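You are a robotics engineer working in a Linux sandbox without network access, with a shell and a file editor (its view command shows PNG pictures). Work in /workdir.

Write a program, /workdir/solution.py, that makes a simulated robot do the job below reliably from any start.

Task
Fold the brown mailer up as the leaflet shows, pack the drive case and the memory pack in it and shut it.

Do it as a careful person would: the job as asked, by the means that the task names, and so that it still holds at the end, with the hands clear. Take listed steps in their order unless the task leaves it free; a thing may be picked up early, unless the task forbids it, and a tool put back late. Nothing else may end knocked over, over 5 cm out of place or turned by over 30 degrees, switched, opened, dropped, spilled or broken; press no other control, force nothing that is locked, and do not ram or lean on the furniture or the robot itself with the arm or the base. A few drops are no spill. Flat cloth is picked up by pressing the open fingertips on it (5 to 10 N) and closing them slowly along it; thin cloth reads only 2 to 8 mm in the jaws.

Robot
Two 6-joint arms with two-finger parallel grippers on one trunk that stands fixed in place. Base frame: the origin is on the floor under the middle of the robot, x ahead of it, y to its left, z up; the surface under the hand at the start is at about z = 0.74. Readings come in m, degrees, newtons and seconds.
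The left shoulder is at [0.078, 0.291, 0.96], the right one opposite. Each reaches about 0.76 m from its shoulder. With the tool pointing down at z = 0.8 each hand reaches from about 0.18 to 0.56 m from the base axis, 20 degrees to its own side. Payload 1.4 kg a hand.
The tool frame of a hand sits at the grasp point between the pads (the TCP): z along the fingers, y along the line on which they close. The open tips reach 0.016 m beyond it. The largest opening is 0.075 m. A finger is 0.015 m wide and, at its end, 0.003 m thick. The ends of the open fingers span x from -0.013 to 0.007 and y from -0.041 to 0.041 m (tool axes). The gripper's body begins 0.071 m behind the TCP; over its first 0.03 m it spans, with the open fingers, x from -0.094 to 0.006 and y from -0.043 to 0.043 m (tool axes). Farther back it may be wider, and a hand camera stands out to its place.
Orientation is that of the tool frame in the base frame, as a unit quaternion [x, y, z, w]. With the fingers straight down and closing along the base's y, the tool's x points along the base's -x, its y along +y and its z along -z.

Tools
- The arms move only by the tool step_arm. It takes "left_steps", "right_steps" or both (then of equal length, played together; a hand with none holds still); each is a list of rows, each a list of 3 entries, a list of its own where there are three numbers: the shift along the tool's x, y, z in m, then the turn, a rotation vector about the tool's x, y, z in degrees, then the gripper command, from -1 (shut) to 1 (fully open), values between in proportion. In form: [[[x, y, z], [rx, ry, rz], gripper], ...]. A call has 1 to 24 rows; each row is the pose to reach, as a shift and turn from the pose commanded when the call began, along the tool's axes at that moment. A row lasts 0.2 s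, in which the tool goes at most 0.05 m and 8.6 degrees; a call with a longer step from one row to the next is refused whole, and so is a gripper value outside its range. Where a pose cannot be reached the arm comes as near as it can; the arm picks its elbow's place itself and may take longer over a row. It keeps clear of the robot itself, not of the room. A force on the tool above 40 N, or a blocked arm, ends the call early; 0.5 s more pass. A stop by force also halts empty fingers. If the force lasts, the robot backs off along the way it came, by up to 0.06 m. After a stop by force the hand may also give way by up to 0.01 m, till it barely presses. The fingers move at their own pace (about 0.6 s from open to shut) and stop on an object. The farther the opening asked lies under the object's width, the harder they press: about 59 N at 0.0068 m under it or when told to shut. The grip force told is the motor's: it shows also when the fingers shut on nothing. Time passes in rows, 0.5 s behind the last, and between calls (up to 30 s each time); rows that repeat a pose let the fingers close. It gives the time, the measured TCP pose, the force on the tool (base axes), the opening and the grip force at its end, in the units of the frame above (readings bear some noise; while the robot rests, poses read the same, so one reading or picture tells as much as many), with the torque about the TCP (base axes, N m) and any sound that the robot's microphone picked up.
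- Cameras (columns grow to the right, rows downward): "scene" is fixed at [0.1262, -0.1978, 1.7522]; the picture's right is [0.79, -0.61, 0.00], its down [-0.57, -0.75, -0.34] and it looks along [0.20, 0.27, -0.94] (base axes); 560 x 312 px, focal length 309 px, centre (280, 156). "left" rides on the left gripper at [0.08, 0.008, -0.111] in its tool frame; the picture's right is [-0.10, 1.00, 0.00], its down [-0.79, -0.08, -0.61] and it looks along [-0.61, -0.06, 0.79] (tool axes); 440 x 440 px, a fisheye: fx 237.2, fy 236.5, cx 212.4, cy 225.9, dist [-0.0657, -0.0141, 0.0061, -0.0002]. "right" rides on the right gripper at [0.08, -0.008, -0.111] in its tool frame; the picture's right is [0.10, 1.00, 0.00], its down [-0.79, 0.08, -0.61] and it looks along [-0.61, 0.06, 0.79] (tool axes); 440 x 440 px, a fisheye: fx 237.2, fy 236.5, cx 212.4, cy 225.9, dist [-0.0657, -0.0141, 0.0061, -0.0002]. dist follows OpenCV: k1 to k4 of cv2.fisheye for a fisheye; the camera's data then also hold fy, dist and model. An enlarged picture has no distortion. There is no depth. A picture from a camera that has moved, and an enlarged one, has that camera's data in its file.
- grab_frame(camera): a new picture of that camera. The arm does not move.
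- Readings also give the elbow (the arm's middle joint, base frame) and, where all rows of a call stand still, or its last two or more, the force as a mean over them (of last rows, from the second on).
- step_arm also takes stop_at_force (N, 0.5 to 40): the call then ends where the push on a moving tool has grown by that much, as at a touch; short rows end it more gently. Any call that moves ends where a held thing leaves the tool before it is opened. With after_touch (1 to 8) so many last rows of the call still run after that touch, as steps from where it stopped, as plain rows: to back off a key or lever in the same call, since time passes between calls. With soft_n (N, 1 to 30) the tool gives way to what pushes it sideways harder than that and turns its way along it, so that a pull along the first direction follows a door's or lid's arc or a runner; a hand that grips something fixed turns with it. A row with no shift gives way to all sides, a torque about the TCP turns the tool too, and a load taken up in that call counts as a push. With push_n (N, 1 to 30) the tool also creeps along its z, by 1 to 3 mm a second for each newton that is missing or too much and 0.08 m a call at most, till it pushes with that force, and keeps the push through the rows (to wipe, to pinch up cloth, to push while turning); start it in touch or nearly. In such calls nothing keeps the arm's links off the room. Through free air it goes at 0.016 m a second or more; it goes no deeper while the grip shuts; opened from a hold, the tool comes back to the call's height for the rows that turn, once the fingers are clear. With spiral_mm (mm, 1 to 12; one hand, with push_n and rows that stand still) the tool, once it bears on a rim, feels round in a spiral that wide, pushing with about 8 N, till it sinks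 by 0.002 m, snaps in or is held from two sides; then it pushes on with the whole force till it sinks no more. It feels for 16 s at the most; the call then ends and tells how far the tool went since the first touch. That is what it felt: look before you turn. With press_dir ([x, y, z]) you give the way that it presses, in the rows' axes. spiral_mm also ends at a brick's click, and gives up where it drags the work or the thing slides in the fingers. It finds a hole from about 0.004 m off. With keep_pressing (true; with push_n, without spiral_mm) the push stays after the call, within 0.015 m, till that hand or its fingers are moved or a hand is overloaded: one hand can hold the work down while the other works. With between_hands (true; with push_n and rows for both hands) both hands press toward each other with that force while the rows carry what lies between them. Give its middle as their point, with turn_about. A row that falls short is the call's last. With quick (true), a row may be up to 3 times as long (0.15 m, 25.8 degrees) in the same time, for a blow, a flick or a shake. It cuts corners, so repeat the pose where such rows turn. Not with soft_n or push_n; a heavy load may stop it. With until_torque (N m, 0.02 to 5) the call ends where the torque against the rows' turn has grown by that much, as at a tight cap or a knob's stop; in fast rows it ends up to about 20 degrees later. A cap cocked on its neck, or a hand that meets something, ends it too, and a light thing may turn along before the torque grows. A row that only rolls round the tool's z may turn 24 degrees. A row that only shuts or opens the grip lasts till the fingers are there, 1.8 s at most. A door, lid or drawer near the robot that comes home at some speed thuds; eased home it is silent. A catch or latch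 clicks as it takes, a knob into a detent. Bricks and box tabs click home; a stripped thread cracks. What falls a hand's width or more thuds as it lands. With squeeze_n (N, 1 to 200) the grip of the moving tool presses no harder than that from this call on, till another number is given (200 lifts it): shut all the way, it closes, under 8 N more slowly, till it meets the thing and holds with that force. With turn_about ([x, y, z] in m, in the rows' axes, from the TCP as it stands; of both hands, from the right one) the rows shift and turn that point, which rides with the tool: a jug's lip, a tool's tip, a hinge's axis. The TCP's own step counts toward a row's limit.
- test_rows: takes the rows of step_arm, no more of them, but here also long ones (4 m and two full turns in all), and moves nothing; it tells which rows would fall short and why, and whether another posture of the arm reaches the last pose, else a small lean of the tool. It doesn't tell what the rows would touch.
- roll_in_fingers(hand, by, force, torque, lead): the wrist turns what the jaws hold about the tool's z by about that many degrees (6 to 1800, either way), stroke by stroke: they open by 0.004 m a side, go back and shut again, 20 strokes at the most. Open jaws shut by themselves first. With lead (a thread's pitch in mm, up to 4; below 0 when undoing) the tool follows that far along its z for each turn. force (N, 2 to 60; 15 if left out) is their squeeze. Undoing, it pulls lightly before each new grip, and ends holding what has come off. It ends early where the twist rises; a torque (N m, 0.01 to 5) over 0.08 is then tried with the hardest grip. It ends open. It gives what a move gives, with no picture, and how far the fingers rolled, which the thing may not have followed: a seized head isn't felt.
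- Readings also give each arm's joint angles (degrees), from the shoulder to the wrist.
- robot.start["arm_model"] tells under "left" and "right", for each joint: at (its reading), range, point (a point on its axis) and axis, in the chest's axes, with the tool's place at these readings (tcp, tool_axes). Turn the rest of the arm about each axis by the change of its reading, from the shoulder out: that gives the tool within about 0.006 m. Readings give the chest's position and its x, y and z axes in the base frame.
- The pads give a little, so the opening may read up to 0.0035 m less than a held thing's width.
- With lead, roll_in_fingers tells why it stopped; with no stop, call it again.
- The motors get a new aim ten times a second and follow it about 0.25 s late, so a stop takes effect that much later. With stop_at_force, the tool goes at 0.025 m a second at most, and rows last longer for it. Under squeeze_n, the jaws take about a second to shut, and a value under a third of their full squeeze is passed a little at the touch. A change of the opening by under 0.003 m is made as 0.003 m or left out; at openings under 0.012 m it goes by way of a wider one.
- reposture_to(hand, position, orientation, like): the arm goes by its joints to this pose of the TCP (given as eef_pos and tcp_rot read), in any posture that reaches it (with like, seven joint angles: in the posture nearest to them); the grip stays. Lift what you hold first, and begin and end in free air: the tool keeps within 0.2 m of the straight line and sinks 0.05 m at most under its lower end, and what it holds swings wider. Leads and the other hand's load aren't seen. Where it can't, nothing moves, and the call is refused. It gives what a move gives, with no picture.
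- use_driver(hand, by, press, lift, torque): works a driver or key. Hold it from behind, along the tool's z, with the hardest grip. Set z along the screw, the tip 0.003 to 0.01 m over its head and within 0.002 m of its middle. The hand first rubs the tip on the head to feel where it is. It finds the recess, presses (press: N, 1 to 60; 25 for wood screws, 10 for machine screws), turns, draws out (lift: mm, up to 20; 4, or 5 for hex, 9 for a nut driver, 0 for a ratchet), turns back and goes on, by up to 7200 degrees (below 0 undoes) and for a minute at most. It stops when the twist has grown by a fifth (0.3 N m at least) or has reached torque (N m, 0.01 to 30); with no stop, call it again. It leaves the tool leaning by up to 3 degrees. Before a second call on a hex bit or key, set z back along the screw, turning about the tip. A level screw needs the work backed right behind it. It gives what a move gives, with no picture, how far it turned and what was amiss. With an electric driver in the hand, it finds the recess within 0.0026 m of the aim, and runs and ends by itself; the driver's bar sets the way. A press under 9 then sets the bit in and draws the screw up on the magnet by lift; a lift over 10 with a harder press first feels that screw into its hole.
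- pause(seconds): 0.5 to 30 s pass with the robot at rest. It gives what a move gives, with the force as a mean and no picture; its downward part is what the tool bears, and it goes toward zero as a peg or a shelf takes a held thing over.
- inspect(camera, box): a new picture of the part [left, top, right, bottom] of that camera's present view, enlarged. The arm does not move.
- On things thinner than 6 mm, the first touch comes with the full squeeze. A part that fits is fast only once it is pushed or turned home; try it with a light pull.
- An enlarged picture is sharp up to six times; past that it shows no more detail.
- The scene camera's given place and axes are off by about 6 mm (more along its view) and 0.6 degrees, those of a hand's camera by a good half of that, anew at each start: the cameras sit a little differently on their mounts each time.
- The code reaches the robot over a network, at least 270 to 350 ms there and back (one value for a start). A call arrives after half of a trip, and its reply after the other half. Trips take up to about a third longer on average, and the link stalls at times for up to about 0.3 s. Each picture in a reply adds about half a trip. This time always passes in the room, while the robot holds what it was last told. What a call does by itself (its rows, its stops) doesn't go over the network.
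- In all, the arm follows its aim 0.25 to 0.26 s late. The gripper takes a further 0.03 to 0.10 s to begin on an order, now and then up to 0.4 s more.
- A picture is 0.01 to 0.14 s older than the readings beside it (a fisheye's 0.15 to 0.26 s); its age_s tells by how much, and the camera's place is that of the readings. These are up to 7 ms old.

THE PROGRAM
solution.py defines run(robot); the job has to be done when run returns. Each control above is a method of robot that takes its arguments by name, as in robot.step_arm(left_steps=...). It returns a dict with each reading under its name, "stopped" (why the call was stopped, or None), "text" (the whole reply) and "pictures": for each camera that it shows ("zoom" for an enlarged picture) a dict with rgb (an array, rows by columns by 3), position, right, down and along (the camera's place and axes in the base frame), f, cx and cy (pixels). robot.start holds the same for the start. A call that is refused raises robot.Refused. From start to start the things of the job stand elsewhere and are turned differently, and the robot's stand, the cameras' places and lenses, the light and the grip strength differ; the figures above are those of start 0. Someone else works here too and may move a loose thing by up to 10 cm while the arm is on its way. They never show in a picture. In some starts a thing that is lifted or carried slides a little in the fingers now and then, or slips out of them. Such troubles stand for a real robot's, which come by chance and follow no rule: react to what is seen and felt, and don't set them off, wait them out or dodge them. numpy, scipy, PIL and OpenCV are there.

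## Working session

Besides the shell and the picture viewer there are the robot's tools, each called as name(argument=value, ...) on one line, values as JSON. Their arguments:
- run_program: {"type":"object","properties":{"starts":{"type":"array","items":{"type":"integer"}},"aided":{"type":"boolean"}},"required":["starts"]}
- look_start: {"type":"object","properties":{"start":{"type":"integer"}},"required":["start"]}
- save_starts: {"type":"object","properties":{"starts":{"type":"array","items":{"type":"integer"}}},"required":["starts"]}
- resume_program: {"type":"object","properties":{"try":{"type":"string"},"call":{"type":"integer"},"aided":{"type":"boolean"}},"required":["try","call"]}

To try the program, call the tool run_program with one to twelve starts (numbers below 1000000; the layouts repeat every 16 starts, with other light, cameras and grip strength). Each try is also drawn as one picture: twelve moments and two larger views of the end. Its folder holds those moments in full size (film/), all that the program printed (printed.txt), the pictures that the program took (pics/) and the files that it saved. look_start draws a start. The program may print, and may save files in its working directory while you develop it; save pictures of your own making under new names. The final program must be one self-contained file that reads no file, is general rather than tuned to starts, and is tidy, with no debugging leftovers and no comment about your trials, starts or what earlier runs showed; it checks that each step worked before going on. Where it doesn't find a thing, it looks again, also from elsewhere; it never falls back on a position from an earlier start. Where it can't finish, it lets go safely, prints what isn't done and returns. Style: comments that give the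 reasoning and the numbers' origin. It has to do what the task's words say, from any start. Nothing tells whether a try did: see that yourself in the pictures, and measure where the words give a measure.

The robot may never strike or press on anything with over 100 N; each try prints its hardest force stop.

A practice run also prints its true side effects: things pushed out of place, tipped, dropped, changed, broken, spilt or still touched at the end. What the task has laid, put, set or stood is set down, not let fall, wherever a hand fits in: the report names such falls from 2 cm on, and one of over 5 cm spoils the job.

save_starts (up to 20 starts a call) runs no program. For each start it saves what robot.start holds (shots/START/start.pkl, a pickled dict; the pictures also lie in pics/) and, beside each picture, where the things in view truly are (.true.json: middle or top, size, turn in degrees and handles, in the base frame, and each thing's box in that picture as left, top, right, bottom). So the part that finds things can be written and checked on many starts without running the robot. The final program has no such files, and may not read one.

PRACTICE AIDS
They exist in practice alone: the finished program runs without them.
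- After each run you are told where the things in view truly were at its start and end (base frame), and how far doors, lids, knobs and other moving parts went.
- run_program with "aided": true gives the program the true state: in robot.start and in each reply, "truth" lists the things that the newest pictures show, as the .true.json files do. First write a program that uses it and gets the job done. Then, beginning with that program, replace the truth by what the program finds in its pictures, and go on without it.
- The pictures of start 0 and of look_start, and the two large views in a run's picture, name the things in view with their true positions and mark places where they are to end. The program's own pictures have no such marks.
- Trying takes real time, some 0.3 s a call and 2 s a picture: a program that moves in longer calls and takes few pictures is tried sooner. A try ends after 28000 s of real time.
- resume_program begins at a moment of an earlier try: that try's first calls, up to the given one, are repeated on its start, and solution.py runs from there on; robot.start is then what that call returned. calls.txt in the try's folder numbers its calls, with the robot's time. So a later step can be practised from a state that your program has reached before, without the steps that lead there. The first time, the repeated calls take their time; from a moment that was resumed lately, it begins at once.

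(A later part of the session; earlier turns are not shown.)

```bash
cd /workdir && cat dev/src/50_rig.py dev/src/55_free.py dev/src/60_calib.py dev/src/70_work.py
```

```text
# ------------------------------------------------------------------ moving

DOWN = np.diag([-1.0, 1.0, -1.0])       # fingers straight down, camera toward the robot
NO_LOAD = np.zeros(3)
OPEN, SHUT = 1.0, -1.0


def grip_for(opening):
    return opening / 37.5 - 1


def hand(tip, heading, lean=0.0, toward=0.0):
    """Tool pose with the fingertips at `tip`.

    The camera looks toward `heading` (degrees about z); the fingers point down, and by `lean`
    degrees toward the direction `toward`.
    """
    R = rot(rot(Z, toward) @ -Y, lean) @ rot(Z, heading) @ DOWN
    return pose(np.asarray(tip, float) - TIP * R[:, 2], R)


def stroke(A, B, speed, turn=6.0):
    """Poses on the straight way from A to B, `speed` mm or `turn` degrees from row to row."""
    mm, deg = apart(A, B)
    n = max(1, int(np.ceil(max(mm / speed, deg / turn))))
    return [blend(A, B, (i + 1) / n) for i in range(n)]


class Rig:
    """Both arms, moved by true poses, and the cameras."""

    def __init__(self, robot):
        self.robot = robot
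        self.left, self.right = self.arms = [Arm(n, robot.start) for n in ("left", "right")]
        self.clicks, self.carrying = 0, False
        self.scene, self.scene_fix = View(robot.start["pictures"]["scene"]), np.eye(4)
        self.take(robot.start)

    def send(self, commands, **options):
        """Play motor commands, {arm: [(angles, grip), ...]}; the shorter list waits at its end."""
        todo, length = dict(commands), max(map(len, commands.values()))
        done = 0
        while done < length:
            rows, origins, counts = self.rows(todo, done, length)
            self.take(self.robot.step_arm(**options, **{
                arm.name + "_steps": [[(D[:3, 3] / 1000).tolist(), (rotvec(D[:3, :3]) / DEG).tolist(), grip]
                                      for D, grip in ((inv(origins[arm]) @ T, g) for T, _, g in part)]
                for arm, part in rows.items()}))
            for arm, part in rows.items():
                arm.sent = arm.ideal_angles(*part[-1][:2], -0.2)[0]
            why = self.reply["stopped"] or ""
            if not why and "out of reach" not in self.reply["text"]:
                done = counts[-1]
                continue
            why = why or re.search(".*out of reach.*", self.reply["text"])[0]
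            print("stopped:", why)  # dbg
            for arm in self.arms:       # a stop makes the measured poses the commanded ones
                todo.setdefault(arm, [(arm.sent, arm.grip)])
                arm.sent = arm.q.copy()
            if "left the tool" not in why or self.carrying:
                for arm in self.arms:
                    arm.aim, arm.goal, arm.load = arm.q.copy(), arm.true_pose(), NO_LOAD
                raise (Slipped if "left the tool" in why else Failed)(why)
            # Card that only brushed both open fingers counts as a held thing: just go on.
            done = ([done] + counts)[int(re.search(r"row (\d+)", why)[1]) - 1]

    @staticmethod
    def rows(commands, first, length):
        """Up to 24 rows within the limits of 50 mm and 8.6 degrees, from command `first` on.

        Also returns the poses they begin from and, for each row, how many commands it completes.
        """
        origins = {arm: arm.chain(arm.sent)[0] for arm in commands}
        rows, counts, last = {arm: [] for arm in commands}, [], dict(origins)
        for i in range(first, min(length, first + 24)):
            now = {arm: c[min(i, len(c) - 1)] for arm, c in commands.items()}
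            ends = {arm: arm.chain(q)[0] for arm, (q, _) in now.items()}
            n = max(len(stroke(last[arm], ends[arm], 48, 8.3)) for arm in now)
            for arm, (q, grip) in now.items():
                rows[arm] += [(blend(last[arm], ends[arm], (k + 1) / n), q, float(grip)) for k in range(n)]
            counts, last = counts + [i] * (n - 1) + [i + 1], ends
        return {arm: part[:24] for arm, part in rows.items()}, origins, counts[:24]

    def take(self, reply):
        self.reply = reply
        heard = re.search(r"heard: .*", reply["text"])
        if heard:
            print(heard[0])  # dbg
            self.clicks += heard[0].count("click")
        for arm in self.arms:
            arm.read(reply)

    def move(self, paths, **options):
        """Take each arm through its waypoints: poses, or (pose, load) or (pose, load, grip)."""
        commands, before = {}, {arm: dict(vars(arm)) for arm in paths}
        for arm, path in paths.items():
            commands[arm] = []
            for point in path:
                T, load, arm.grip = (*point, arm.grip)[:3] if isinstance(point, tuple) \
                    else (point, NO_LOAD, arm.grip)
                q, miss = arm.command_for(T, load)
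                if miss > 5:
                    for other, state in before.items():
                        vars(other).update(state)
                    raise Failed(f"the {arm.name} hand does not reach {T[:3, 3].round()}")
                commands[arm].append((np.clip(q, arm.low, arm.high), arm.grip))
        return self.send(commands, **options)

    def settle(self, *arms, within=0.8):
        """In free air: nudge the joints that stuck short of their aim."""
        for _ in range(3):
            commands = {}
            for arm in arms:
                if np.linalg.norm(arm.tip_error()) > within:
                    short = arm.aim - arm.q
                    way = np.where(np.abs(short) > 0.05 * DEG, np.sign(short), 0)
                    q = np.where(way == 0, arm.sent, np.where(
                        way == arm.way, arm.sent + short, arm.aim + 0.8 * arm.FRICTION * way))
                    arm.way = np.where(way == 0, arm.way, way)
                    arm.aim = arm.angles_for(arm.goal, arm.aim)[0]
                    commands[arm] = [(q, arm.grip)]
            if not commands:
                return
            self.send(commands)

    def look(self, arm):
        """A picture from a hand's camera, with the calibrated pose of that camera."""
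        reply = self.robot.grab_frame(camera=arm.name)
        saw(reply)  # dbg
        view = View(reply["pictures"][arm.name])
        view.arm, view.q = arm, arm.ideal_angles(view.camera @ inv(arm.mount), arm.q, -0.2)[0]
        view.way = np.tanh((arm.sent - view.q) / 0.002)
        T = arm.loaded_pose() if arm.load.any() else arm.true_pose(view.q, view.way)
        view.camera = T @ arm.camera_seat()
        for each in self.arms:
            hide_arm(view, each, T if each is arm else each.true_pose())
        return view

    def overview(self, P=None):
        """A picture from the scene camera, enlarged to what surrounds the points P."""
        if P is None:
            reply = self.robot.grab_frame(camera="scene")
        else:
            uv, size = self.scene.project(P), self.scene.light.shape[::-1]
            low, high = np.clip(uv.min(0) - 22, 0, np.subtract(size, 60)), np.clip(uv.max(0) + 22, 60, size)
            reply = self.robot.inspect(camera="scene", box=[int(c) for c in (*low, *high)])
        saw(reply)  # dbg
        view = View(reply["pictures"]["scene" if P is None else "zoom"])
        view.camera = self.scene_fix @ view.camera
        for arm in self.arms:
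            hide_arm(view, arm, arm.true_pose())
        return view


# ------------------------------------------------------------------ free air

# The hand's shape in the tool frame, from its stated sizes and its own camera's pictures.
# A finger is a blade: straight on the camera's side, sloping to the motor on the other.
FINGER = np.array([(x, y, z) for z in (16, 8, 0, -10, -20, -30, -40, -50, -60, -70)
                   for x, in grid((np.interp(z, (-50, -28, 16), (-94, -48, -5)), 6.5), step=14)
                   for y in (0, np.interp(z, (-62, -45, -16, 16), (30, 21, 8.7, 2.4)))])
HOUSING = [grid((-94, 6), (-48, 48), (-105, -71), step=20),         # the fingers' runners
           grid((-78, -10), (-34, 34), (-160, -105), step=24),      # the motor
           grid((-10, 70), (-8, 8), (-135, -118), step=20),         # the camera's stalk
           grid((70, 100), (-24, 24), (-138, -102), step=18)]       # the camera
# Spheres (middle, radius) that the robot keeps clear of its own stand, as test_rows tells.
GUARDED = np.array([(86, 7, -121, 33), (30, 0, -128, 30), (-34, 0, -60, 85), (-35, 0, -155, 57),
                    (0, -32, 0, 35), (0, 32, 0, 35)], float)


def hand_parts(opening):
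    finger = FINGER + opening / 2 * Y
    return [finger, finger * (1, -1, 1), *HOUSING]


def hand_points(T, opening):
    return apply(T, np.concatenate(hand_parts(opening)))


def forearm_points(arm, q, first=2):
    """Points along the middle of the forearm and the wrist, which are 38 mm thick about it."""
    T, joints, _ = arm.chain(q + arm.bend(q, arm.way, arm.error))
    line = apply(arm.foot(arm.error), [*joints[first:5], apply(T, (-44, 0, -150))])
    return along_edges([line], 25)[0]


def hide_arm(view, arm, T):
    """Mark the part of the picture that the arm, with its hand at T, covers."""
    mask, eye = np.zeros(view.open.shape, np.uint8), view.camera[:3, 3]
    for part in hand_parts(arm.opening):
        P = apply(T, part)
        if np.linalg.norm(P - eye, axis=1).min() > 30 and ((P - eye) @ view.camera[:3, 2]).min() > 0:
            cv2.fillConvexPoly(mask, cv2.convexHull(np.int32(view.project(P))), 1)
    P = forearm_points(arm, arm.q, 1)
    for uv, away in zip(view.project(P), P - eye):
        if away @ view.camera[:3, 2] > 50:
            cv2.circle(mask, tuple(map(int, uv)), int(view.lens["f"] * 50 / np.linalg.norm(away)), 1, -1)
    view.open &= cv2.dilate(mask, np.ones((9, 9))) == 0


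def gap_to_stand(T):
    P = apply(T, GUARDED[:, :3])
    a, b = P[:, 0] - 146, np.abs(P[:, 2] - 824) - 26
    inside = np.minimum(np.maximum(a, b), 0)
    return (np.hypot(np.maximum(a, 0), np.maximum(b, 0)) + inside - GUARDED[:, 3]).min()


def free_way(rig, arm, T, things, held=np.empty((0, 3)), wanted=22.0):
    """Poses that take the arm to T, `wanted` mm clear of the points `things` and of the robot.

    Near an end that is itself closer, the way only must not get any closer than that.
    """
    other = rig.arms[arm is rig.left]
    opening = max(arm.opening, 37.5 * (arm.grip + 1))
    solids = ((cKDTree(things), 0), (cKDTree(hand_points(other.goal, other.opening)), 12),
              (cKDTree(forearm_points(other, other.aim)), 45))

    def gaps(P, q):
        hand, links = np.r_[hand_points(P, opening), apply(P, held)], forearm_points(arm, q)
        near = [min(tree.query(hand, distance_upper_bound=110)[0].min(),
                    tree.query(links, distance_upper_bound=150)[0].min() - 38) - radius
                for tree, radius in solids]
        return np.array([*near, gap_to_stand(P), hand[:, 2].min() - TABLE])

    ends = gaps(arm.goal, arm.aim), gaps(T, arm.angles_for(T, arm.aim)[0])
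    needed, best = np.minimum(*ends) - 4, (-np.inf, None)
    detours = [np.array([back, out * arm.side, up]) for up in (0, 45, 90, 150, 220)
               for out in (0, 70, 150) for back in (0, -70)]
    for detour in sorted(detours, key=np.linalg.norm):
        level = max(arm.goal[2, 3], T[2, 3])
        stops = [shifted(P, detour + (level - P[2, 3]) * Z) for P in (arm.goal, T)]
        stops = [T] if not detour.any() else stops + [T]
        way, start, q = [], arm.goal, arm.aim
        for stop in stops:
            leg, q = swing(arm, start, q, stop)
            way, start = way + leg, stop
        worst = -np.inf if any(miss > 2 for *_, miss in way) else np.inf
        tips = np.array([P[:3, 3] for P, *_ in way])
        from_ends = np.linalg.norm(tips[:, None] - [arm.goal[:3, 3], T[:3, 3]], axis=2).min(1)
        for (P, q, _), mm in zip(way, from_ends):
            if worst < best[0]:
                break
            worst = min(worst, (gaps(P, q) - np.minimum(needed + 0.1 * mm, wanted)).min())
        if best[1] is None or worst > best[0] + 1.5 or worst >= 0:
            best = worst, way
        if worst >= 0:
            break
    print("      way", arm.name, len(best[1]), round(best[0], 1), detour) if best[0] < 0 else None  # dbg
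    return [P for P, *_ in best[1]]


def swing(arm, A, q, B, speed=24):
    """The way from pose A, at angles q, to pose B: the tips go straight, the joints turn evenly.

    Returns (pose, angles, miss) for each row, and the angles at B.
    """
    goal = arm.angles_for(B, q)[0]
    ends = [apply(P, TIP * Z) for P in (A, B)]

    def at(f):
        R = B[:3, :3] if f == 1 else arm.true_pose(q + (goal - q) * f)[:3, :3]
        return pose(ends[0] + (ends[1] - ends[0]) * f - TIP * R[:, 2], R)

    coarse = [at(f) for f in np.linspace(0, 1, 5)]
    n = 4 * max(max(mm / speed, deg / 7.5) for mm, deg in map(apart, coarse, coarse[1:]))
    rows = []
    for f in steps(0, 1, 1 / max(n, 1)):
        rows.append((at(f), *arm.angles_for(at(f), q + (goal - q) * f)))
    return rows, goal


# ------------------------------------------------------------------ calibration

def fly(rig, goals):
    """Take arms straight to poses that lie well above everything on the table."""
    rig.move({arm: [row[0] for row in swing(arm, arm.goal, arm.aim, T, 35)[0]] + [T]
              for arm, T in goals.items()})


def park(rig, *arms):
    fly(rig, {arm: hand((280, 430 * arm.side, 960), 0) for arm in arms})


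def spot_blank(rig):
    """The flat blank's rough place. If the scene camera does not show it well, the hands look."""
    park(rig, *rig.arms)
    place, score = find_blank([rig.overview()])
    for arm in rig.arms:
        if score < 0.55:        # a blank in full view scores 0.7 to 0.8
            fly(rig, {arm: hand((340, 60 * arm.side, 940), -30 * arm.side)})
            place, score = max((place, score), find_blank([rig.look(arm)]), key=lambda found: found[1])
            park(rig, arm)
    require(score > 0.4, "the flat mailer was not found")
    return place


def sight_blank(view, place, widely):
    """The camera's pose in the blank's frame, its information, and the edge points that agree."""
    guess = inv(on_table(*place)) @ view.camera
    tilts = [(0, 0), (4, 0), (-4, 0), (0, 4), (0, -4)] if widely else [(0, 0)]
    return max((camera_from_blank(view, guess @ twist(np.array([0, 0, 0, a, b, 0]) * DEG))
                for a, b in tilts), key=lambda fit: fit[2])


def calibrate(rig, place):
    """Picture the flat blank from several postures of each arm and fit the arms' errors.

    Returns the blank's place and the pictures, with their cameras' poses set right.
    """
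    sights, seats, views = [], {}, []
    middle, spread = apply(on_table(*place), (60, 0, 0)), np.array([12, 12, 1.])
    for arm in rig.arms:
        s, own = arm.side, []
        # (x and y from the blank's middle, height, heading, lean, toward), as for the left arm
        for dx, dy, z, heading, lean, toward in (
                (-90, 120, 130, -50, 0, 0), (-120, 20, 70, -10, 25, 0), (-60, 150, 60, -110, 35, -90),
                (10, 110, 70, -130, 20, -100), (-20, 30, 70, -70, 20, -30), (-130, -40, 70, 30, 30, -40),
                (-80, 80, 100, 10, 20, -100)):
            # Where the blank lies too near or too far, the posture moves toward the table's middle.
            poses = [hand(middle + f * ((430, 30 * s, TABLE) - middle) + (dx, s * dy, z + 20 * f),
                          s * heading, lean, s * toward) for f in (0, 0.3, 0.6, 1)]
            poses = [T for T in poses if arm.angles_for(T, arm.aim)[1] < 1 and gap_to_stand(T) > 15]
            if not poses:
                print("skip", arm.name, dx, dy)  # dbg
                continue
            fly(rig, {arm: poses[0]})
            view = rig.look(arm)
            camera, info, count = sight_blank(view, place, not own)
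            print(arm.name[0], count, end=' ')  # dbg
            if count > 100:
                own.append(view)
                sights.append((arm, view.q, view.way, camera, info))
                if len(own) == 1:
                    place = fit_arms(rig.arms, sights, seats, place, spread)[0]
        park(rig, arm)
        require(len(own) >= 4, "the hand's camera did not find the flat mailer")
        seats[arm] = seat_from_fingers(arm, own)
        views += own
    place, misfit = fit_arms(rig.arms, sights, seats, place, spread)
    print("calibration", place, misfit.reshape(-1, 6).std(0), np.abs(misfit).max().round(1))  # dbg
    for arm in rig.arms:
        arm.goal = arm.true_pose(arm.aim)
    for view in views:
        view.camera = view.arm.true_pose(view.q, view.way) @ view.arm.camera_seat()
    return place, views


def survey(rig):
    """Find the blank, calibrate arms and cameras on it, and map the table."""
    for _ in range(3):
        rough = spot_blank(rig)
        try:
            place, views = calibrate(rig, rough)
            # Had someone moved the blank meanwhile, the pictures would not belong together.
            moved = spot_blank(rig) - rough
            require(np.hypot(*moved[:2]) < 7 and abs(wrap(moved[2])) < 5, "the mailer was moved")
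            scene = rig.overview(Mailer(rough).points())
            camera, _, count = sight_blank(scene, rough, False)
            if count > 100:
                rig.scene_fix = on_table(*place) @ camera @ inv(scene.camera)
            else:
                rig.scene_fix = on_table(*place) @ inv(on_table(*rough))
            print('scene', count, gap(scene.camera, rig.scene_fix @ scene.camera) / np.r_[1, 1, 1, [DEG] * 3])  # dbg
            views.append(rig.overview())
            return Mailer(place), Table(views, on_table(*place)), views
        except Failed as why:
            print(f"Calibrating again: {why}.")
            for arm in rig.arms:
                arm.error = Arm.USUAL.copy()
                arm.goal = arm.true_pose(arm.aim)
    raise Failed("the arms could not be calibrated on the flat mailer")


# ------------------------------------------------------------------ what all steps share

BENCH = (420, 0, 0)     # where the mailer is worked on once its walls stand: in both arms' reach


class Work:
    """The robot at the mailer. Figures are for the left side (1) and mirrored for the right (-1)."""

    def __init__(self, rig, box, table, items):
        self.rig, self.box, self.table, self.items = rig, box, table, items
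        self.arm = {1: rig.left, -1: rig.right}
        self.holder = self.in_hand = None

    def way(self, side, v):
        """A direction given in the mailer's frame, in the base frame."""
        return self.box.frame[:3, :3] @ np.multiply(v, (1, side, 1))

    def things(self, but=None):
        """Points on all that the hands must keep off."""
        return np.concatenate([self.box.points(), self.table.points] + [
            item.points() for item in self.items if item.place is not None and item is not but])

    def reach(self, side, T, grip=None):
        """The way to T through free air."""
        arm = self.arm[side]
        arm.grip = arm.grip if grip is None else grip
        return free_way(self.rig, arm, T, self.things())

    def go(self, side, T, grip=None):
        self.rig.move({self.arm[side]: self.reach(side, T, grip) + [T]})

    def stand_by(self, side):
        """Go beside the mailer, out of the other hand's way and with the camera on the work."""
        self.go(side, Mailer(BENCH).hand(side, (0, 230, 110), -60, 20, -90))

    def rise(self, side, by):
        arm = self.arm[side]
        self.rig.move({arm: [(arm.goal, arm.load / 2), arm.goal] + stroke(arm.goal, shifted(arm.goal, by * Z), 20)})

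    def come_down(self, side, T, force, grip):
        """Bring the fingertips down to T from above and press there."""
        over = shifted(T, 30 * Z)
        self.rig.move({self.arm[side]: self.reach(side, over, grip) + [over] + stroke(over, T, 7)
                       + [(T, -f * Z) for f in steps(0, force, 6)]})

    def hold_floor(self, side, spot, heading, lean, toward, force):
        self.come_down(side, self.box.hand(side, (*spot, THICK), heading, lean, toward), force, SHUT)

    def press(self, side, force):
        arm = self.arm[side]
        self.rig.move({arm: [(arm.goal, (arm.load[2] - force) / 2 * Z), (arm.goal, -force * Z)]})

    def dwell(self, seconds):
        """Hold still: a crease takes its set, 0.6 of the angle held, within a few seconds."""
        self.rig.take(self.rig.robot.pause(seconds=seconds))

    def look(self, expected=None):
        """Measure where the mailer is, and the folds named in `expected`, which gives their likely angles."""
        rig, box = self.rig, self.box
        self.track()
        box.fold.update(expected or {})
        views = [rig.overview(box.points())] + [rig.look(arm) for arm in rig.arms]
        fit_mailer(box, views, list(expected or {}), self.table)
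        if self.holder:
            self.in_hand = inv(self.holder.loaded_pose()) @ box.frame

    def pinched(self, side, what):
        """Check that the shut hand has one thickness of card in it."""
        require(0.8 < self.arm[side].opening < 5, f"the fingers missed {what}")

    def hold(self, side):
        """From now on the mailer goes with this hand, which is shut on it."""
        arm = self.arm[side]
        arm.goal = arm.loaded_pose()
        self.holder, self.in_hand = arm, inv(arm.goal) @ self.box.frame

    def track(self):
        """Take the mailer's place from the hand that holds it."""
        if self.holder:
            T = self.holder.loaded_pose()
            yaw, grip = place_of(T @ self.in_hand)[2], inv(self.in_hand)[:3, 3]
            self.box.place = np.r_[(T[:3, 3] - rot(Z, yaw) @ grip)[:2], yaw]

    def carry(self, place):
        """Slide the held mailer to `place`."""
        self.rig.move({self.holder: [F @ inv(self.in_hand)
                                     for F in stroke(self.box.frame, on_table(*place), 10, 3)]})
        self.track()

    def let_go(self, side, by):
        """Take the load off, or the hand would jump; then open and draw back along the fingers."""
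        arm = self.arm[side]
        self.rig.move({arm: [(arm.goal, arm.load / 2), arm.goal] + [(arm.goal, NO_LOAD, grip_for(24))] * 3
                       + stroke(arm.goal, arm.goal @ pose(-by * Z), 15)})
        if self.holder is arm:
            self.holder = None

    def tipped(self, corner, sideways, forward):
        """The motion that tips the lying mailer up about a corner: left side and lid go up."""
        M, R = self.box.frame, rot(-Y, forward) @ rot(X, sideways)
        return M @ pose(corner - R @ corner, R) @ inv(M)

    def against(self, T, force):
        """The holding hand's waypoint that takes up a force of the other hand's tips at T."""
        arm, level = self.holder, force * (1, 1, 0)
        lever = (apply(T, TIP * Z) - apply(arm.goal, TIP * Z)) / 1000
        return arm.goal, np.r_[arm.load[2] * Z - 0.7 * level, -0.7 * cross(lever, level) * Z]

    def push(self, arm, path):
        """Move through (pose, force, grip) waypoints while the holding hand braces."""
        paths = {arm: path}
        if self.holder:
            paths[self.holder] = [self.against(T, force) for T, force, _ in path]
        self.rig.move(paths)
        self.track()
```

```bash
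cd /workdir && cat dev/src/72_walls.py dev/src/74_sides.py
```

```text
# ------------------------------------------------------------------ front and back wall

class Walls(Work):
    """Leaflet, step 2.

    Flat card offers nothing to take hold of. So one pad first bends a side up by its edge; the
    hand tips the blank by that side, and a finger of the other hand goes under the lid.
    """
    RIDGE = 160.0                           # where a side's inner wall bends away from the outer one
    PAD = np.array([0, 38.1, TIP])          # the end of a pad of the open hand
    MIDDLE = pose((50, 0, 0))               # the middle of the flat blank
    FRONT_SPOT = (-76, 62)                  # where the flat front wall is held down

    def flat_place(self):
        """Where to lay the blank: its front wall on the table, its flap clear of the leaflet.

        Near the robot it is turned more, which keeps the left hand off the robot's stand.
        """
        def room(place):
            F, table = on_table(*place), self.table
            return min(table.at(table.inside, apply(F, (*self.FRONT_SPOT, 0)))[0] - 18,
                       table.at(table.leaflet, apply(F, RIM[0])).min() - 12, 8) - 0.05 * abs(place[0] - 380)

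        return max(((x, 0, np.interp(x, (325, 365), (-32, -15))) for x in range(325, 435, 5)), key=room)

    def creased_place(self):
        """With the lid off the table, there is room to come at the front wall from outside."""
        x = self.flat_place()[0]
        return max(x, 368), 0, np.interp(x, (330, 375), (-22, -12))

    def drag_frames(self, goal):
        """The blank's frames on its way to `goal`; it has come to its place before it has turned."""
        A, B = self.box.frame @ self.MIDDLE, on_table(*goal) @ self.MIDDLE
        mm, deg = apart(A, B)
        n = int(max(mm / 8, 1) * max(1, deg / 50) + deg / 3)
        return [pose(blend(A, B, min(1, f * max(1, deg / 50)))[:3, 3], blend(A, B, f)[:3, :3]) @ inv(self.MIDDLE)
                for f in np.linspace(0, 1, n + 1)]

    def drag(self, goal):
        """Slide the blank toward `goal` under a fingertip of each hand, by 50 degrees at most."""
        frames = [F for F in self.drag_frames(goal) if apart(F, self.box.frame)[1] < 51]
        across = frames[len(frames) // 2][1, :3]        # the base's y, halfway, in the blank's axes
        paths = {}
        for side, arm in self.arm.items():
            tips = [apply(F, 85 * side * across + THICK * Z) for F in frames]
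            poses = [hand(tip, -20 * side, 18, np.interp(tip[0], (300, 480), (-90, -45)) * side) for tip in tips]
            over, end = shifted(poses[0], 30 * Z), poses[-1]
            self.go(side, over, SHUT)
            path = [(T, 3 * unit(b - a + 1e-9) - 6 * Z) for T, a, b in zip(poses[1:], tips, tips[1:])]
            paths[arm] = (stroke(over, poses[0], 7) + [(poses[0], -6 * Z)] * 2 + path
                          + [path[-1], (end, -3 * Z), end] + stroke(end, shifted(end, 80 * Z), 20))
        self.rig.move(paths)
        self.box.place = place_of(frames[-1])

    def slide(self, goal, within):
        for _ in range(12):
            mm, deg = apart(self.box.frame, on_table(*goal))
            if mm < within and deg < within / 2.5:
                return
            self.drag(goal)
            self.look()
        raise Failed("the mailer could not be slid into place")

    def open_side(self, side, top, push=7.0):
        """Bend a flat side's inner wall up by the friction of one pad on its edge."""
        rig, arm = self.rig, self.arm[side]

        def at(deg, extra=0.0):
            v, z = polar(59.8 + extra, deg)
            return self.box.hand(side, (0, self.RIDGE + v, z), 0, 5, -90, self.PAD)

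        def load(deg, radial, lift):
            return self.way(side, rot(X, deg) @ (0, -radial, lift))

        self.come_down(side, at(0, 7), 2.5, OPEN)
        path = [(T, -2.5 * Z) for T in stroke(arm.goal, at(0), 3)]
        path += [(at(0), load(0, f, -2.5)) for f in steps(0, push, 1.5)]
        path += [(at(a), load(a, push, min(2, 0.5 + a / 15))) for a in steps(0, top, 5)]
        rig.move({arm: path})
        note(self, arm, 'top', self.PAD)  # dbg
        # Go back with the card as it springs, so that the pad does not slip off under load.
        back = top - 36
        path = [(at(a), load(a, push, 0)) for a in steps(top, back, 9)]
        path += [(at(back), load(back, f, 0)) for f in steps(push, 0, 2.5)]
        rig.move({arm: path + [at(back, e) for e in (8, 20, 35)]})

    def pinch_side(self, side, lean=56):
        """Take a side's bent-up inner wall by its faces; the lower finger skims the table."""
        v, z = polar(30, 90 - lean)
        T = self.box.hand(side, (0, self.RIDGE + v, z + 1), 0, lean, -90)
        before = shifted(T, self.way(side, (0, 42, -3)))
        over = shifted(before, 30 * Z)
        self.rig.move({self.arm[side]: self.reach(side, over, grip_for(26)) + stroke(over, before, 8)
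                       + stroke(before, T, 8) + [(T, NO_LOAD, SHUT)] * 5})
        self.pinched(side, "the side wall")

    def lid_finger(self, deg, r, hinge=54):
        """The right hand's shut fingers behind the lid, which stands at `deg` to the table."""
        u, z = polar(r, deg)
        du, dz = polar(7, deg - 90)
        toward, lean = np.interp(deg, (0, 100), (-75, -98)), np.interp(deg, (60, 110), (78, 60))
        return self.box.hand(-1, (hinge + u + du, 47, z + dz), toward + 90, lean, toward)

    def get_under_lid(self):
        """Tip the blank by its left side, and let it down again on the right hand's fingers."""
        rig, left, right = self.rig, self.rig.left, self.rig.right
        flat = left.goal
        high = self.tipped(np.array([-48, -220, 0]), 9.5, 15) @ flat
        rested = self.tipped(np.array([-115, 0, 0]), 0, 10) @ flat
        under = self.lid_finger(11, 289, -54)
        beside = shifted(under, self.way(-1, (0, 50, 0)))
        self.go(-1, shifted(beside, self.way(-1, (0, 30, 50))), SHUT)
        rig.move({left: stroke(flat, high, 12)})
        rig.move({right: stroke(right.goal, beside, 20) + stroke(beside, under, 12)})
        rig.move({left: stroke(high, rested, 8)})
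        self.let_go(1, 45)
        self.rise(1, 50)

    def crease_front(self, top=80):
        """Hold the front wall down and raise all the rest, which breaks the front crease."""
        rig, left, right = self.rig, self.rig.left, self.rig.right
        self.hold_floor(1, self.FRONT_SPOT, -88, 28, -55, 20)
        rig.move({right: [self.lid_finger(a, 289, -54) for a in steps(10, top, 4)]})
        self.dwell(4)
        note(self, right, top)  # dbg
        rig.move({right: [self.lid_finger(a, 289, -54) for a in steps(top, 12, 6)]})
        # The wall springs up under the finger, which goes with it and then off its edge.
        T = left.goal
        path = [(T, -f * Z) for f in (15, 11, 7, 4)]
        for a in steps(0, 45, 7):
            u, z = polar(22, a)
            path.append((shifted(T, self.way(1, (22 - u, 0, z))), -3 * (1 - a / 45) * Z))
        rig.move({left: path + stroke(path[-1][0], shifted(path[-1][0], self.way(1, (10, 0, 50))), 15)})

    def crease_back(self, top=65):
        """Hold the floor down and raise the lid, which breaks the back crease."""
        rig, right = self.rig, self.rig.right
        self.hold_floor(1, (-10, 0), -90, 25, -80, 16)
        rig.move({right: [self.lid_finger(a, 181) for a in steps(19, top, 4)]})
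        self.dwell(3)
        note(self, right, top)  # dbg
        rig.move({right: [self.lid_finger(a, 181) for a in steps(top, top - 42, 6)]})
        rig.move({right: stroke(right.goal, shifted(right.goal, self.way(-1, (15, 75, 0))), 15)})

    def force_on(self, arm, T, way, first, most, travel):
        """Press harder along `way` till the fingertips have got `travel` mm on; then ease off."""
        start, force = arm.tip(), first
        while force < most and (arm.tip() - start) @ way < travel:
            force += 1
            self.rig.move({arm: [(T, force * way)] * 2})
        note(self, arm, f'force {force} {(arm.tip() - start) @ way:.1f}')  # dbg
        self.rig.move({arm: [(T, (force - 1) * way)]})
        return force - 1

    def front_finger(self, deg, r=47):
        """The left hand's shut fingers against the outside of the front wall."""
        u, z = polar(r, deg)
        du, dz = polar(3, deg - 90)
        return self.box.hand(1, (-54 - u - du, 55, z + dz), -90, 35, np.interp(deg, (50, 110), (-50, -85)))

    def overfold_front(self, extra):
        """Fold the front wall till its ears meet the sides, at 138 degrees, and `extra` degrees on."""
        rig, left = self.rig, self.rig.left
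        now, top = self.box.fold["front"], 138

        def push(a, f):
            return self.front_finger(a), self.way(1, rot(Y, a) @ (0, 0, f))

        start = max(now - 24, 14)
        before = shifted(self.front_finger(start), self.way(1, (-22, 5, 0)))
        rig.move({left: self.reach(1, before, SHUT) + stroke(before, self.front_finger(start), 8)})
        rig.move({left: [push(a, min(4.5, (a - now + 12) / 10)) for a in steps(start, top, 7)]
                  + [push(top, f) for f in (5.5, 6.5, 6.5)]})
        note(self, left, top)  # dbg
        force = self.force_on(left, *push(top, 1), 6.5, 18, extra * 47 * DEG)
        self.dwell(8)
        note(self, left, 'dwelt')  # dbg
        rig.move({left: [push(top, f) for f in steps(force, 3, 3)] + [push(a, 0) for a in steps(top, 62, 10)]})
        self.rise(1, 30)

    def back_finger(self, deg):
        return self.lid_finger(deg, np.interp(deg, (90, 135), (181, 70)))

    def overfold_back(self, extra):
        """The same for the back wall; the finger slides down the lid, whose own crease must not give."""
        rig, right = self.rig, self.rig.right
        now, top = min(self.box.fold["back"], 85), 138

        def push(a, f):
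            return self.back_finger(a), self.way(1, rot(-Y, a * 1.1) @ (0, 0, f))

        first = self.back_finger(now - 9)
        beside = shifted(first, self.way(-1, (0, 70, 0)))
        rig.move({right: self.reach(-1, beside, SHUT) + stroke(beside, first, 15)})
        rig.move({right: [push(a, np.interp(a, (now, 90, 135), (0, 1.3, 3.3)))
                          for a in (*steps(now - 9, 90, 5), *steps(90, top, 3))] + [push(top, 4.5)] * 2})
        note(self, right, top)  # dbg
        force = self.force_on(right, *push(top, 1), 4.5, 14, extra * 70 * DEG)
        self.dwell(8)
        note(self, right, 'dwelt')  # dbg
        rig.move({right: [push(top, f) for f in steps(force, 1, 3)] + [push(a, 0) for a in steps(top, 72, 5)]})
        rig.move({right: stroke(right.goal, shifted(right.goal, self.way(-1, (10, 110, 0))), 20)})

    def run(self):
        box = self.box
        self.slide(self.flat_place(), 8)
        self.stand_by(1)
        self.hold_floor(-1, (8, 15), -20, 20, -80, 20)
        self.look()
        self.open_side(1, 56)
        box.fold["top", 1] = 4
        self.look({("inner", 1): 14})
        require(box.fold["inner", 1] > 6, "the side did not come up")
        self.pinch_side(1)
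        self.rise(-1, 60)
        self.get_under_lid()
        box.pivot = -115
        self.look({"floor": 10, ("inner", 1): 17})
        require(box.fold["floor"] > 5, "the finger did not get under the lid")
        self.crease_front()
        box.pivot = -54
        self.look({"floor": 12, "front": 40})
        require(box.fold["front"] > 18, "the front crease did not give")
        self.crease_back()
        box.fold.update(floor=0, back=30)
        self.stand_by(-1)
        self.rise(1, 70)
        self.look({"front": 32, "back": 28})
        require(box.fold["back"] > 15, "the back crease did not give")
        self.slide(self.creased_place(), 14)
        self.go(1, box.hand(1, (-90, 140, 100), -80, 30, -70))
        keep(self, 'creased')  # dbg
        self.hold_floor(-1, (20, 15), -30, 30, -90, 24)
        self.look({"front": 32})
        self.overfold_front(9)
        self.look({"front": 86, ("front ear", 1): -10, ("front ear", -1): -10})
        self.rise(-1, 30)
        self.go(-1, box.hand(-1, (60, 190, 130), 0, 50, -90))
        self.hold_floor(1, (0, 145), 0, 32, -73, 24)
        self.look({"back": 28})
        self.overfold_back(9)
        self.rise(1, 70)
        self.look({"front": 86, "back": 86, ("back ear", 1): -10, ("back ear", -1): -10})
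        require(min(box.fold["front"], box.fold["back"]) > 80, "a wall does not stand")


# ------------------------------------------------------------------ ears and side walls

class Sides(Work):
    """Leaflet, steps 3 to 5, first on the left and then on the right."""

    def pinch_front(self, side):
        """Take the standing front wall from above; that holds the mailer and keeps the wall up."""
        T = self.box.hand(side, (-54.5, 57, 40), -90, 31, -90)
        over = T @ pose(-60 * Z)
        self.rig.move({self.arm[side]: self.reach(side, over, grip_for(56)) + [over] + stroke(over, T, 12)
                       + [(T, NO_LOAD, SHUT)] * 6})
        self.pinched(side, "the front wall")

    def ear_finger(self, wall, side, deg, clear=0.0):
        """Shut fingers against the outside of an ear that is folded by `deg`."""
        ear, along = (wall + " ear", side), np.interp(deg, (85, 125), (126, 133))
        spot = (-82 if wall == "front" else 69, side * along, -4 - clear)
        at = apply(self.box.panel_poses({ear: deg}, np.eye(4))[ear], spot) * (1, side, 1)
        if wall == "front":
            return self.box.hand(side, at, -85, 46, -80)
        return self.box.hand(side, at, np.interp(deg, (0, 118, 146), (-12, 32, 46)), 50,
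                             np.interp(deg, (0, 118, 146), (-100, -56, -42)))

    def fold_ear(self, wall, side, top):
        rig, arm = self.rig, self.arm[side]
        now = self.box.fold[wall + " ear", side]

        def push(deg):
            T, ahead = (self.ear_finger(wall, side, deg, c) for c in (0, -1))
            return T, 1.6 * (ahead - T)[:3, 3]

        first = self.ear_finger(wall, side, now, 14)
        before = shifted(first, self.way(side, (0, 45, 35)))
        rig.move({arm: self.reach(side, before, SHUT) + stroke(before, first, 15)})
        rig.move({arm: [push(a) for a in steps(now, top, 8)] + [push(top)]})
        self.dwell(5)
        note(self, arm, 'dwelt')  # dbg
        path = [self.ear_finger(wall, side, a) for a in steps(top, 75, 12)]
        rig.move({arm: path + stroke(path[-1], shifted(path[-1], self.way(side, (0, 65, 55))), 20)})

    def nudge_lid(self, side):
        """Push the lid upright by a wing, so that the back wall stands as steep as it can."""
        beside, behind, ahead = (self.box.hand(side, (u, v, 122), 0, 55, -90)
                                 for u, v in ((105, 165), (105, 108), (48, 108)))
        back = blend(ahead, behind, 0.6)
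        self.rig.move({self.arm[side]: self.reach(side, beside, SHUT) + stroke(beside, behind, 20)
                       + stroke(behind, ahead, 8) + stroke(ahead, back, 6) + stroke(back, beside, 20)})

    def side_hand(self, side, v, z, opening, lean):
        """Fingers across a side wall, the end of the outer one's pad at (v, z)."""
        T = self.box.hand(side, (-22, v, z), 0, lean, -90, (0, opening / 2, TIP))
        tip = apply(T, (0, side * opening / 2, TIP))
        R = rot(self.way(1, -Y), np.interp(v, (105, 145), (18, 0)))     # keeps the motor off the lid
        return pose(tip - R @ tip, R) @ T

    def side_rows(self, side, rows):
        """Waypoints from rows of (v, z, opening, lean, push along v, push along z)."""
        return [(self.side_hand(side, *row[:4]), self.way(side, (0, *row[4:])), grip_for(row[2]))
                for row in rows]

    def get_under_side(self, side):
        """Slide the shut fingers along the table till they are under the outer wall."""
        first = self.side_hand(side, 238, 6, 0, 50)
        over = shifted(first, 60 * Z)
        self.rig.move({self.arm[side]: self.reach(side, over, SHUT) + stroke(over, first, 15) + self.side_rows(
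            side, [(v, 6, 0, 50, np.interp(v, (150, 180), (-2, 0)), 0) for v in steps(238, 150, 11)])})

    def raise_side(self, side):
        """Push the outer wall upright."""
        rows = []
        for a in steps(8, 92, 7):
            (v, z), (dv, dz) = polar(53, a), polar(1, a + 90)
            rows.append((93 + v - 4 * dv, 1.4 + z - 4 * dz, 0, 53, 2.5 * dv, 2.5 * dz))
        self.rig.move({self.arm[side]: self.side_rows(side, rows)})
        self.dwell(3)

    def roll_side(self, side):
        """One finger rolls the inner wall over the ears and down while the other keeps the outer up."""
        rig, arm = self.rig, self.arm[side]

        def by_inner(v, z, opening, lean, *push):
            dv, dz = polar(opening, -lean)
            return (v + dv, z + dz, opening, lean, *push)

        first = 86 + 0.65 * (self.box.fold["top", side] + self.box.fold["inner", side])
        v, z = polar(17, first)
        rig.move({arm: self.side_rows(side, [by_inner(*row, 55, -2, lift) for *row, lift in (
            (96, 60, 6, 1.3), (96, 68, 14, 1.3), (95, 74, 22, 1.3), (93 + v, 62.6 + z, 30, 1), (93 + v, 62.6 + z, 30, 0.5))])})
        note(self, arm, 'up', (0, -side * arm.opening / 2, TIP))  # dbg
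        over = []
        for a in steps(first, 215, 7):
            r, lean = np.interp(a, (first, 180), (17, 22)), np.interp(a, (120, 160, 215), (55, 40, 0))
            v, z = polar(r, a)
            opening = max(30 * (a < 170), (np.interp(a, (160, 190), (7, 0.5)) - v) / np.cos(lean * DEG))
            dv, dz = polar(np.interp(a - first, (0, 25), (2.5, 150 / r)), a + 88)
            over.append(by_inner(93 + v, 62.6 + z, opening, lean, min(dv, -1), dz))
        for i in range(0, len(over), 3):
            rig.move({arm: self.side_rows(side, over[i:i + 3])})
            note(self, arm, i, (0, -side * arm.opening / 2, TIP))  # dbg
        deep = self.side_hand(side, 95, 17, 32, 0)
        rig.move({arm: [(T, NO_LOAD, grip_for(32)) for T in stroke(arm.goal, deep, 6)]})
        note(self, arm, 'deep', (0, side * arm.opening / 2, TIP))  # dbg
        rig.move({arm: [(self.side_hand(side, 95, 17, g, 0), NO_LOAD, SHUT) for g in (24, 15, 9, 9, 9)]})
        note(self, arm, f'shut {arm.opening}')  # dbg
        require(7 < arm.opening < 10.5, "the side wall did not close round the ears")   # three layers

    def click_tabs(self, side):
        """Push the inner wall down in a loosened grip, and rock it till its tabs find their slots."""
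        rig, arm, heard = self.rig, self.arm[side], self.rig.clicks

        def rocked(deg, torque, force):
            T = self.side_hand(side, 95 + 0.8 * deg, 17, 9 + 0.8 * deg, -deg)
            return T, np.r_[-force * Z, torque * side * self.way(1, X)]

        rig.move({arm: [rocked(0, 0, f) for f in (0, 0, 5, 10, 15, 20)]}, squeeze_n=18)
        for deg, torque in ((1, 0.5), (2, 0.9), (4, 1.0), (6, 1.0), (9, 1.0)):
            rig.move({arm: [rocked(deg, torque, 20)] * 2})
            note(self, arm, deg)  # dbg
            if rig.clicks > heard:
                break
        rig.move({arm: [rocked(0, torque * f, 20 * f) for f in (0.7, 0.4, 0, 0)]})
        rig.move({arm: [arm.goal] * 2}, squeeze_n=200)
        return rig.clicks > heard

    def ears(self, side):
        for wall, top in (("back", 146), ("front", 134)):
            self.fold_ear(wall, side, top)
            self.look({(wall + " ear", side): 83, "back": 86})

    def close(self, side):
        heard = self.rig.clicks
        self.raise_side(side)
        self.look({("outer", side): 90})
        self.roll_side(side)
        self.click_tabs(side)
        require(self.rig.clicks > heard, "the tabs did not click")
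        self.box.fold.update({("outer", side): 90, ("top", side): 81, ("inner", side): 99})

    def run(self):
        rig, left = self.rig, self.rig.left
        self.stand_by(1)
        self.pinch_front(-1)
        self.look({"front": 90})
        self.hold(-1)
        self.carry(BENCH)
        self.press(-1, 14)
        self.look({"front": 90, "back": 86, ("back ear", 1): -10, ("front ear", 1): -10})
        self.ears(1)
        self.nudge_lid(1)
        self.look({"back": 86, ("inner", 1): 17})
        keep(self, 'ears')  # dbg
        self.get_under_side(1)
        self.close(1)
        self.let_go(-1, 70)
        self.look({"front": 90, "back": 90})
        self.hold(1)
        self.carry(BENCH)
        self.press(1, 10)
        self.look({("back ear", -1): -10, ("front ear", -1): -10})
        keep(self, 'left')  # dbg
        self.ears(-1)
        # The right side lies flat, so the mailer is tipped to let the finger under it.
        flat = left.goal
        high = self.tipped(np.array([0, 94, 0]), -12, 0) @ flat
        rig.move({left: [flat] + stroke(flat, high, 12, 3)})
        self.get_under_side(-1)
        rig.move({left: stroke(high, flat, 12, 2)})
        self.press(1, 12)
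        self.look({("outer", -1): 8})
        self.close(-1)
        self.let_go(1, 70)
        self.look()
        self.hold(-1)
        self.carry(BENCH)
        self.let_go(-1, 70)
```

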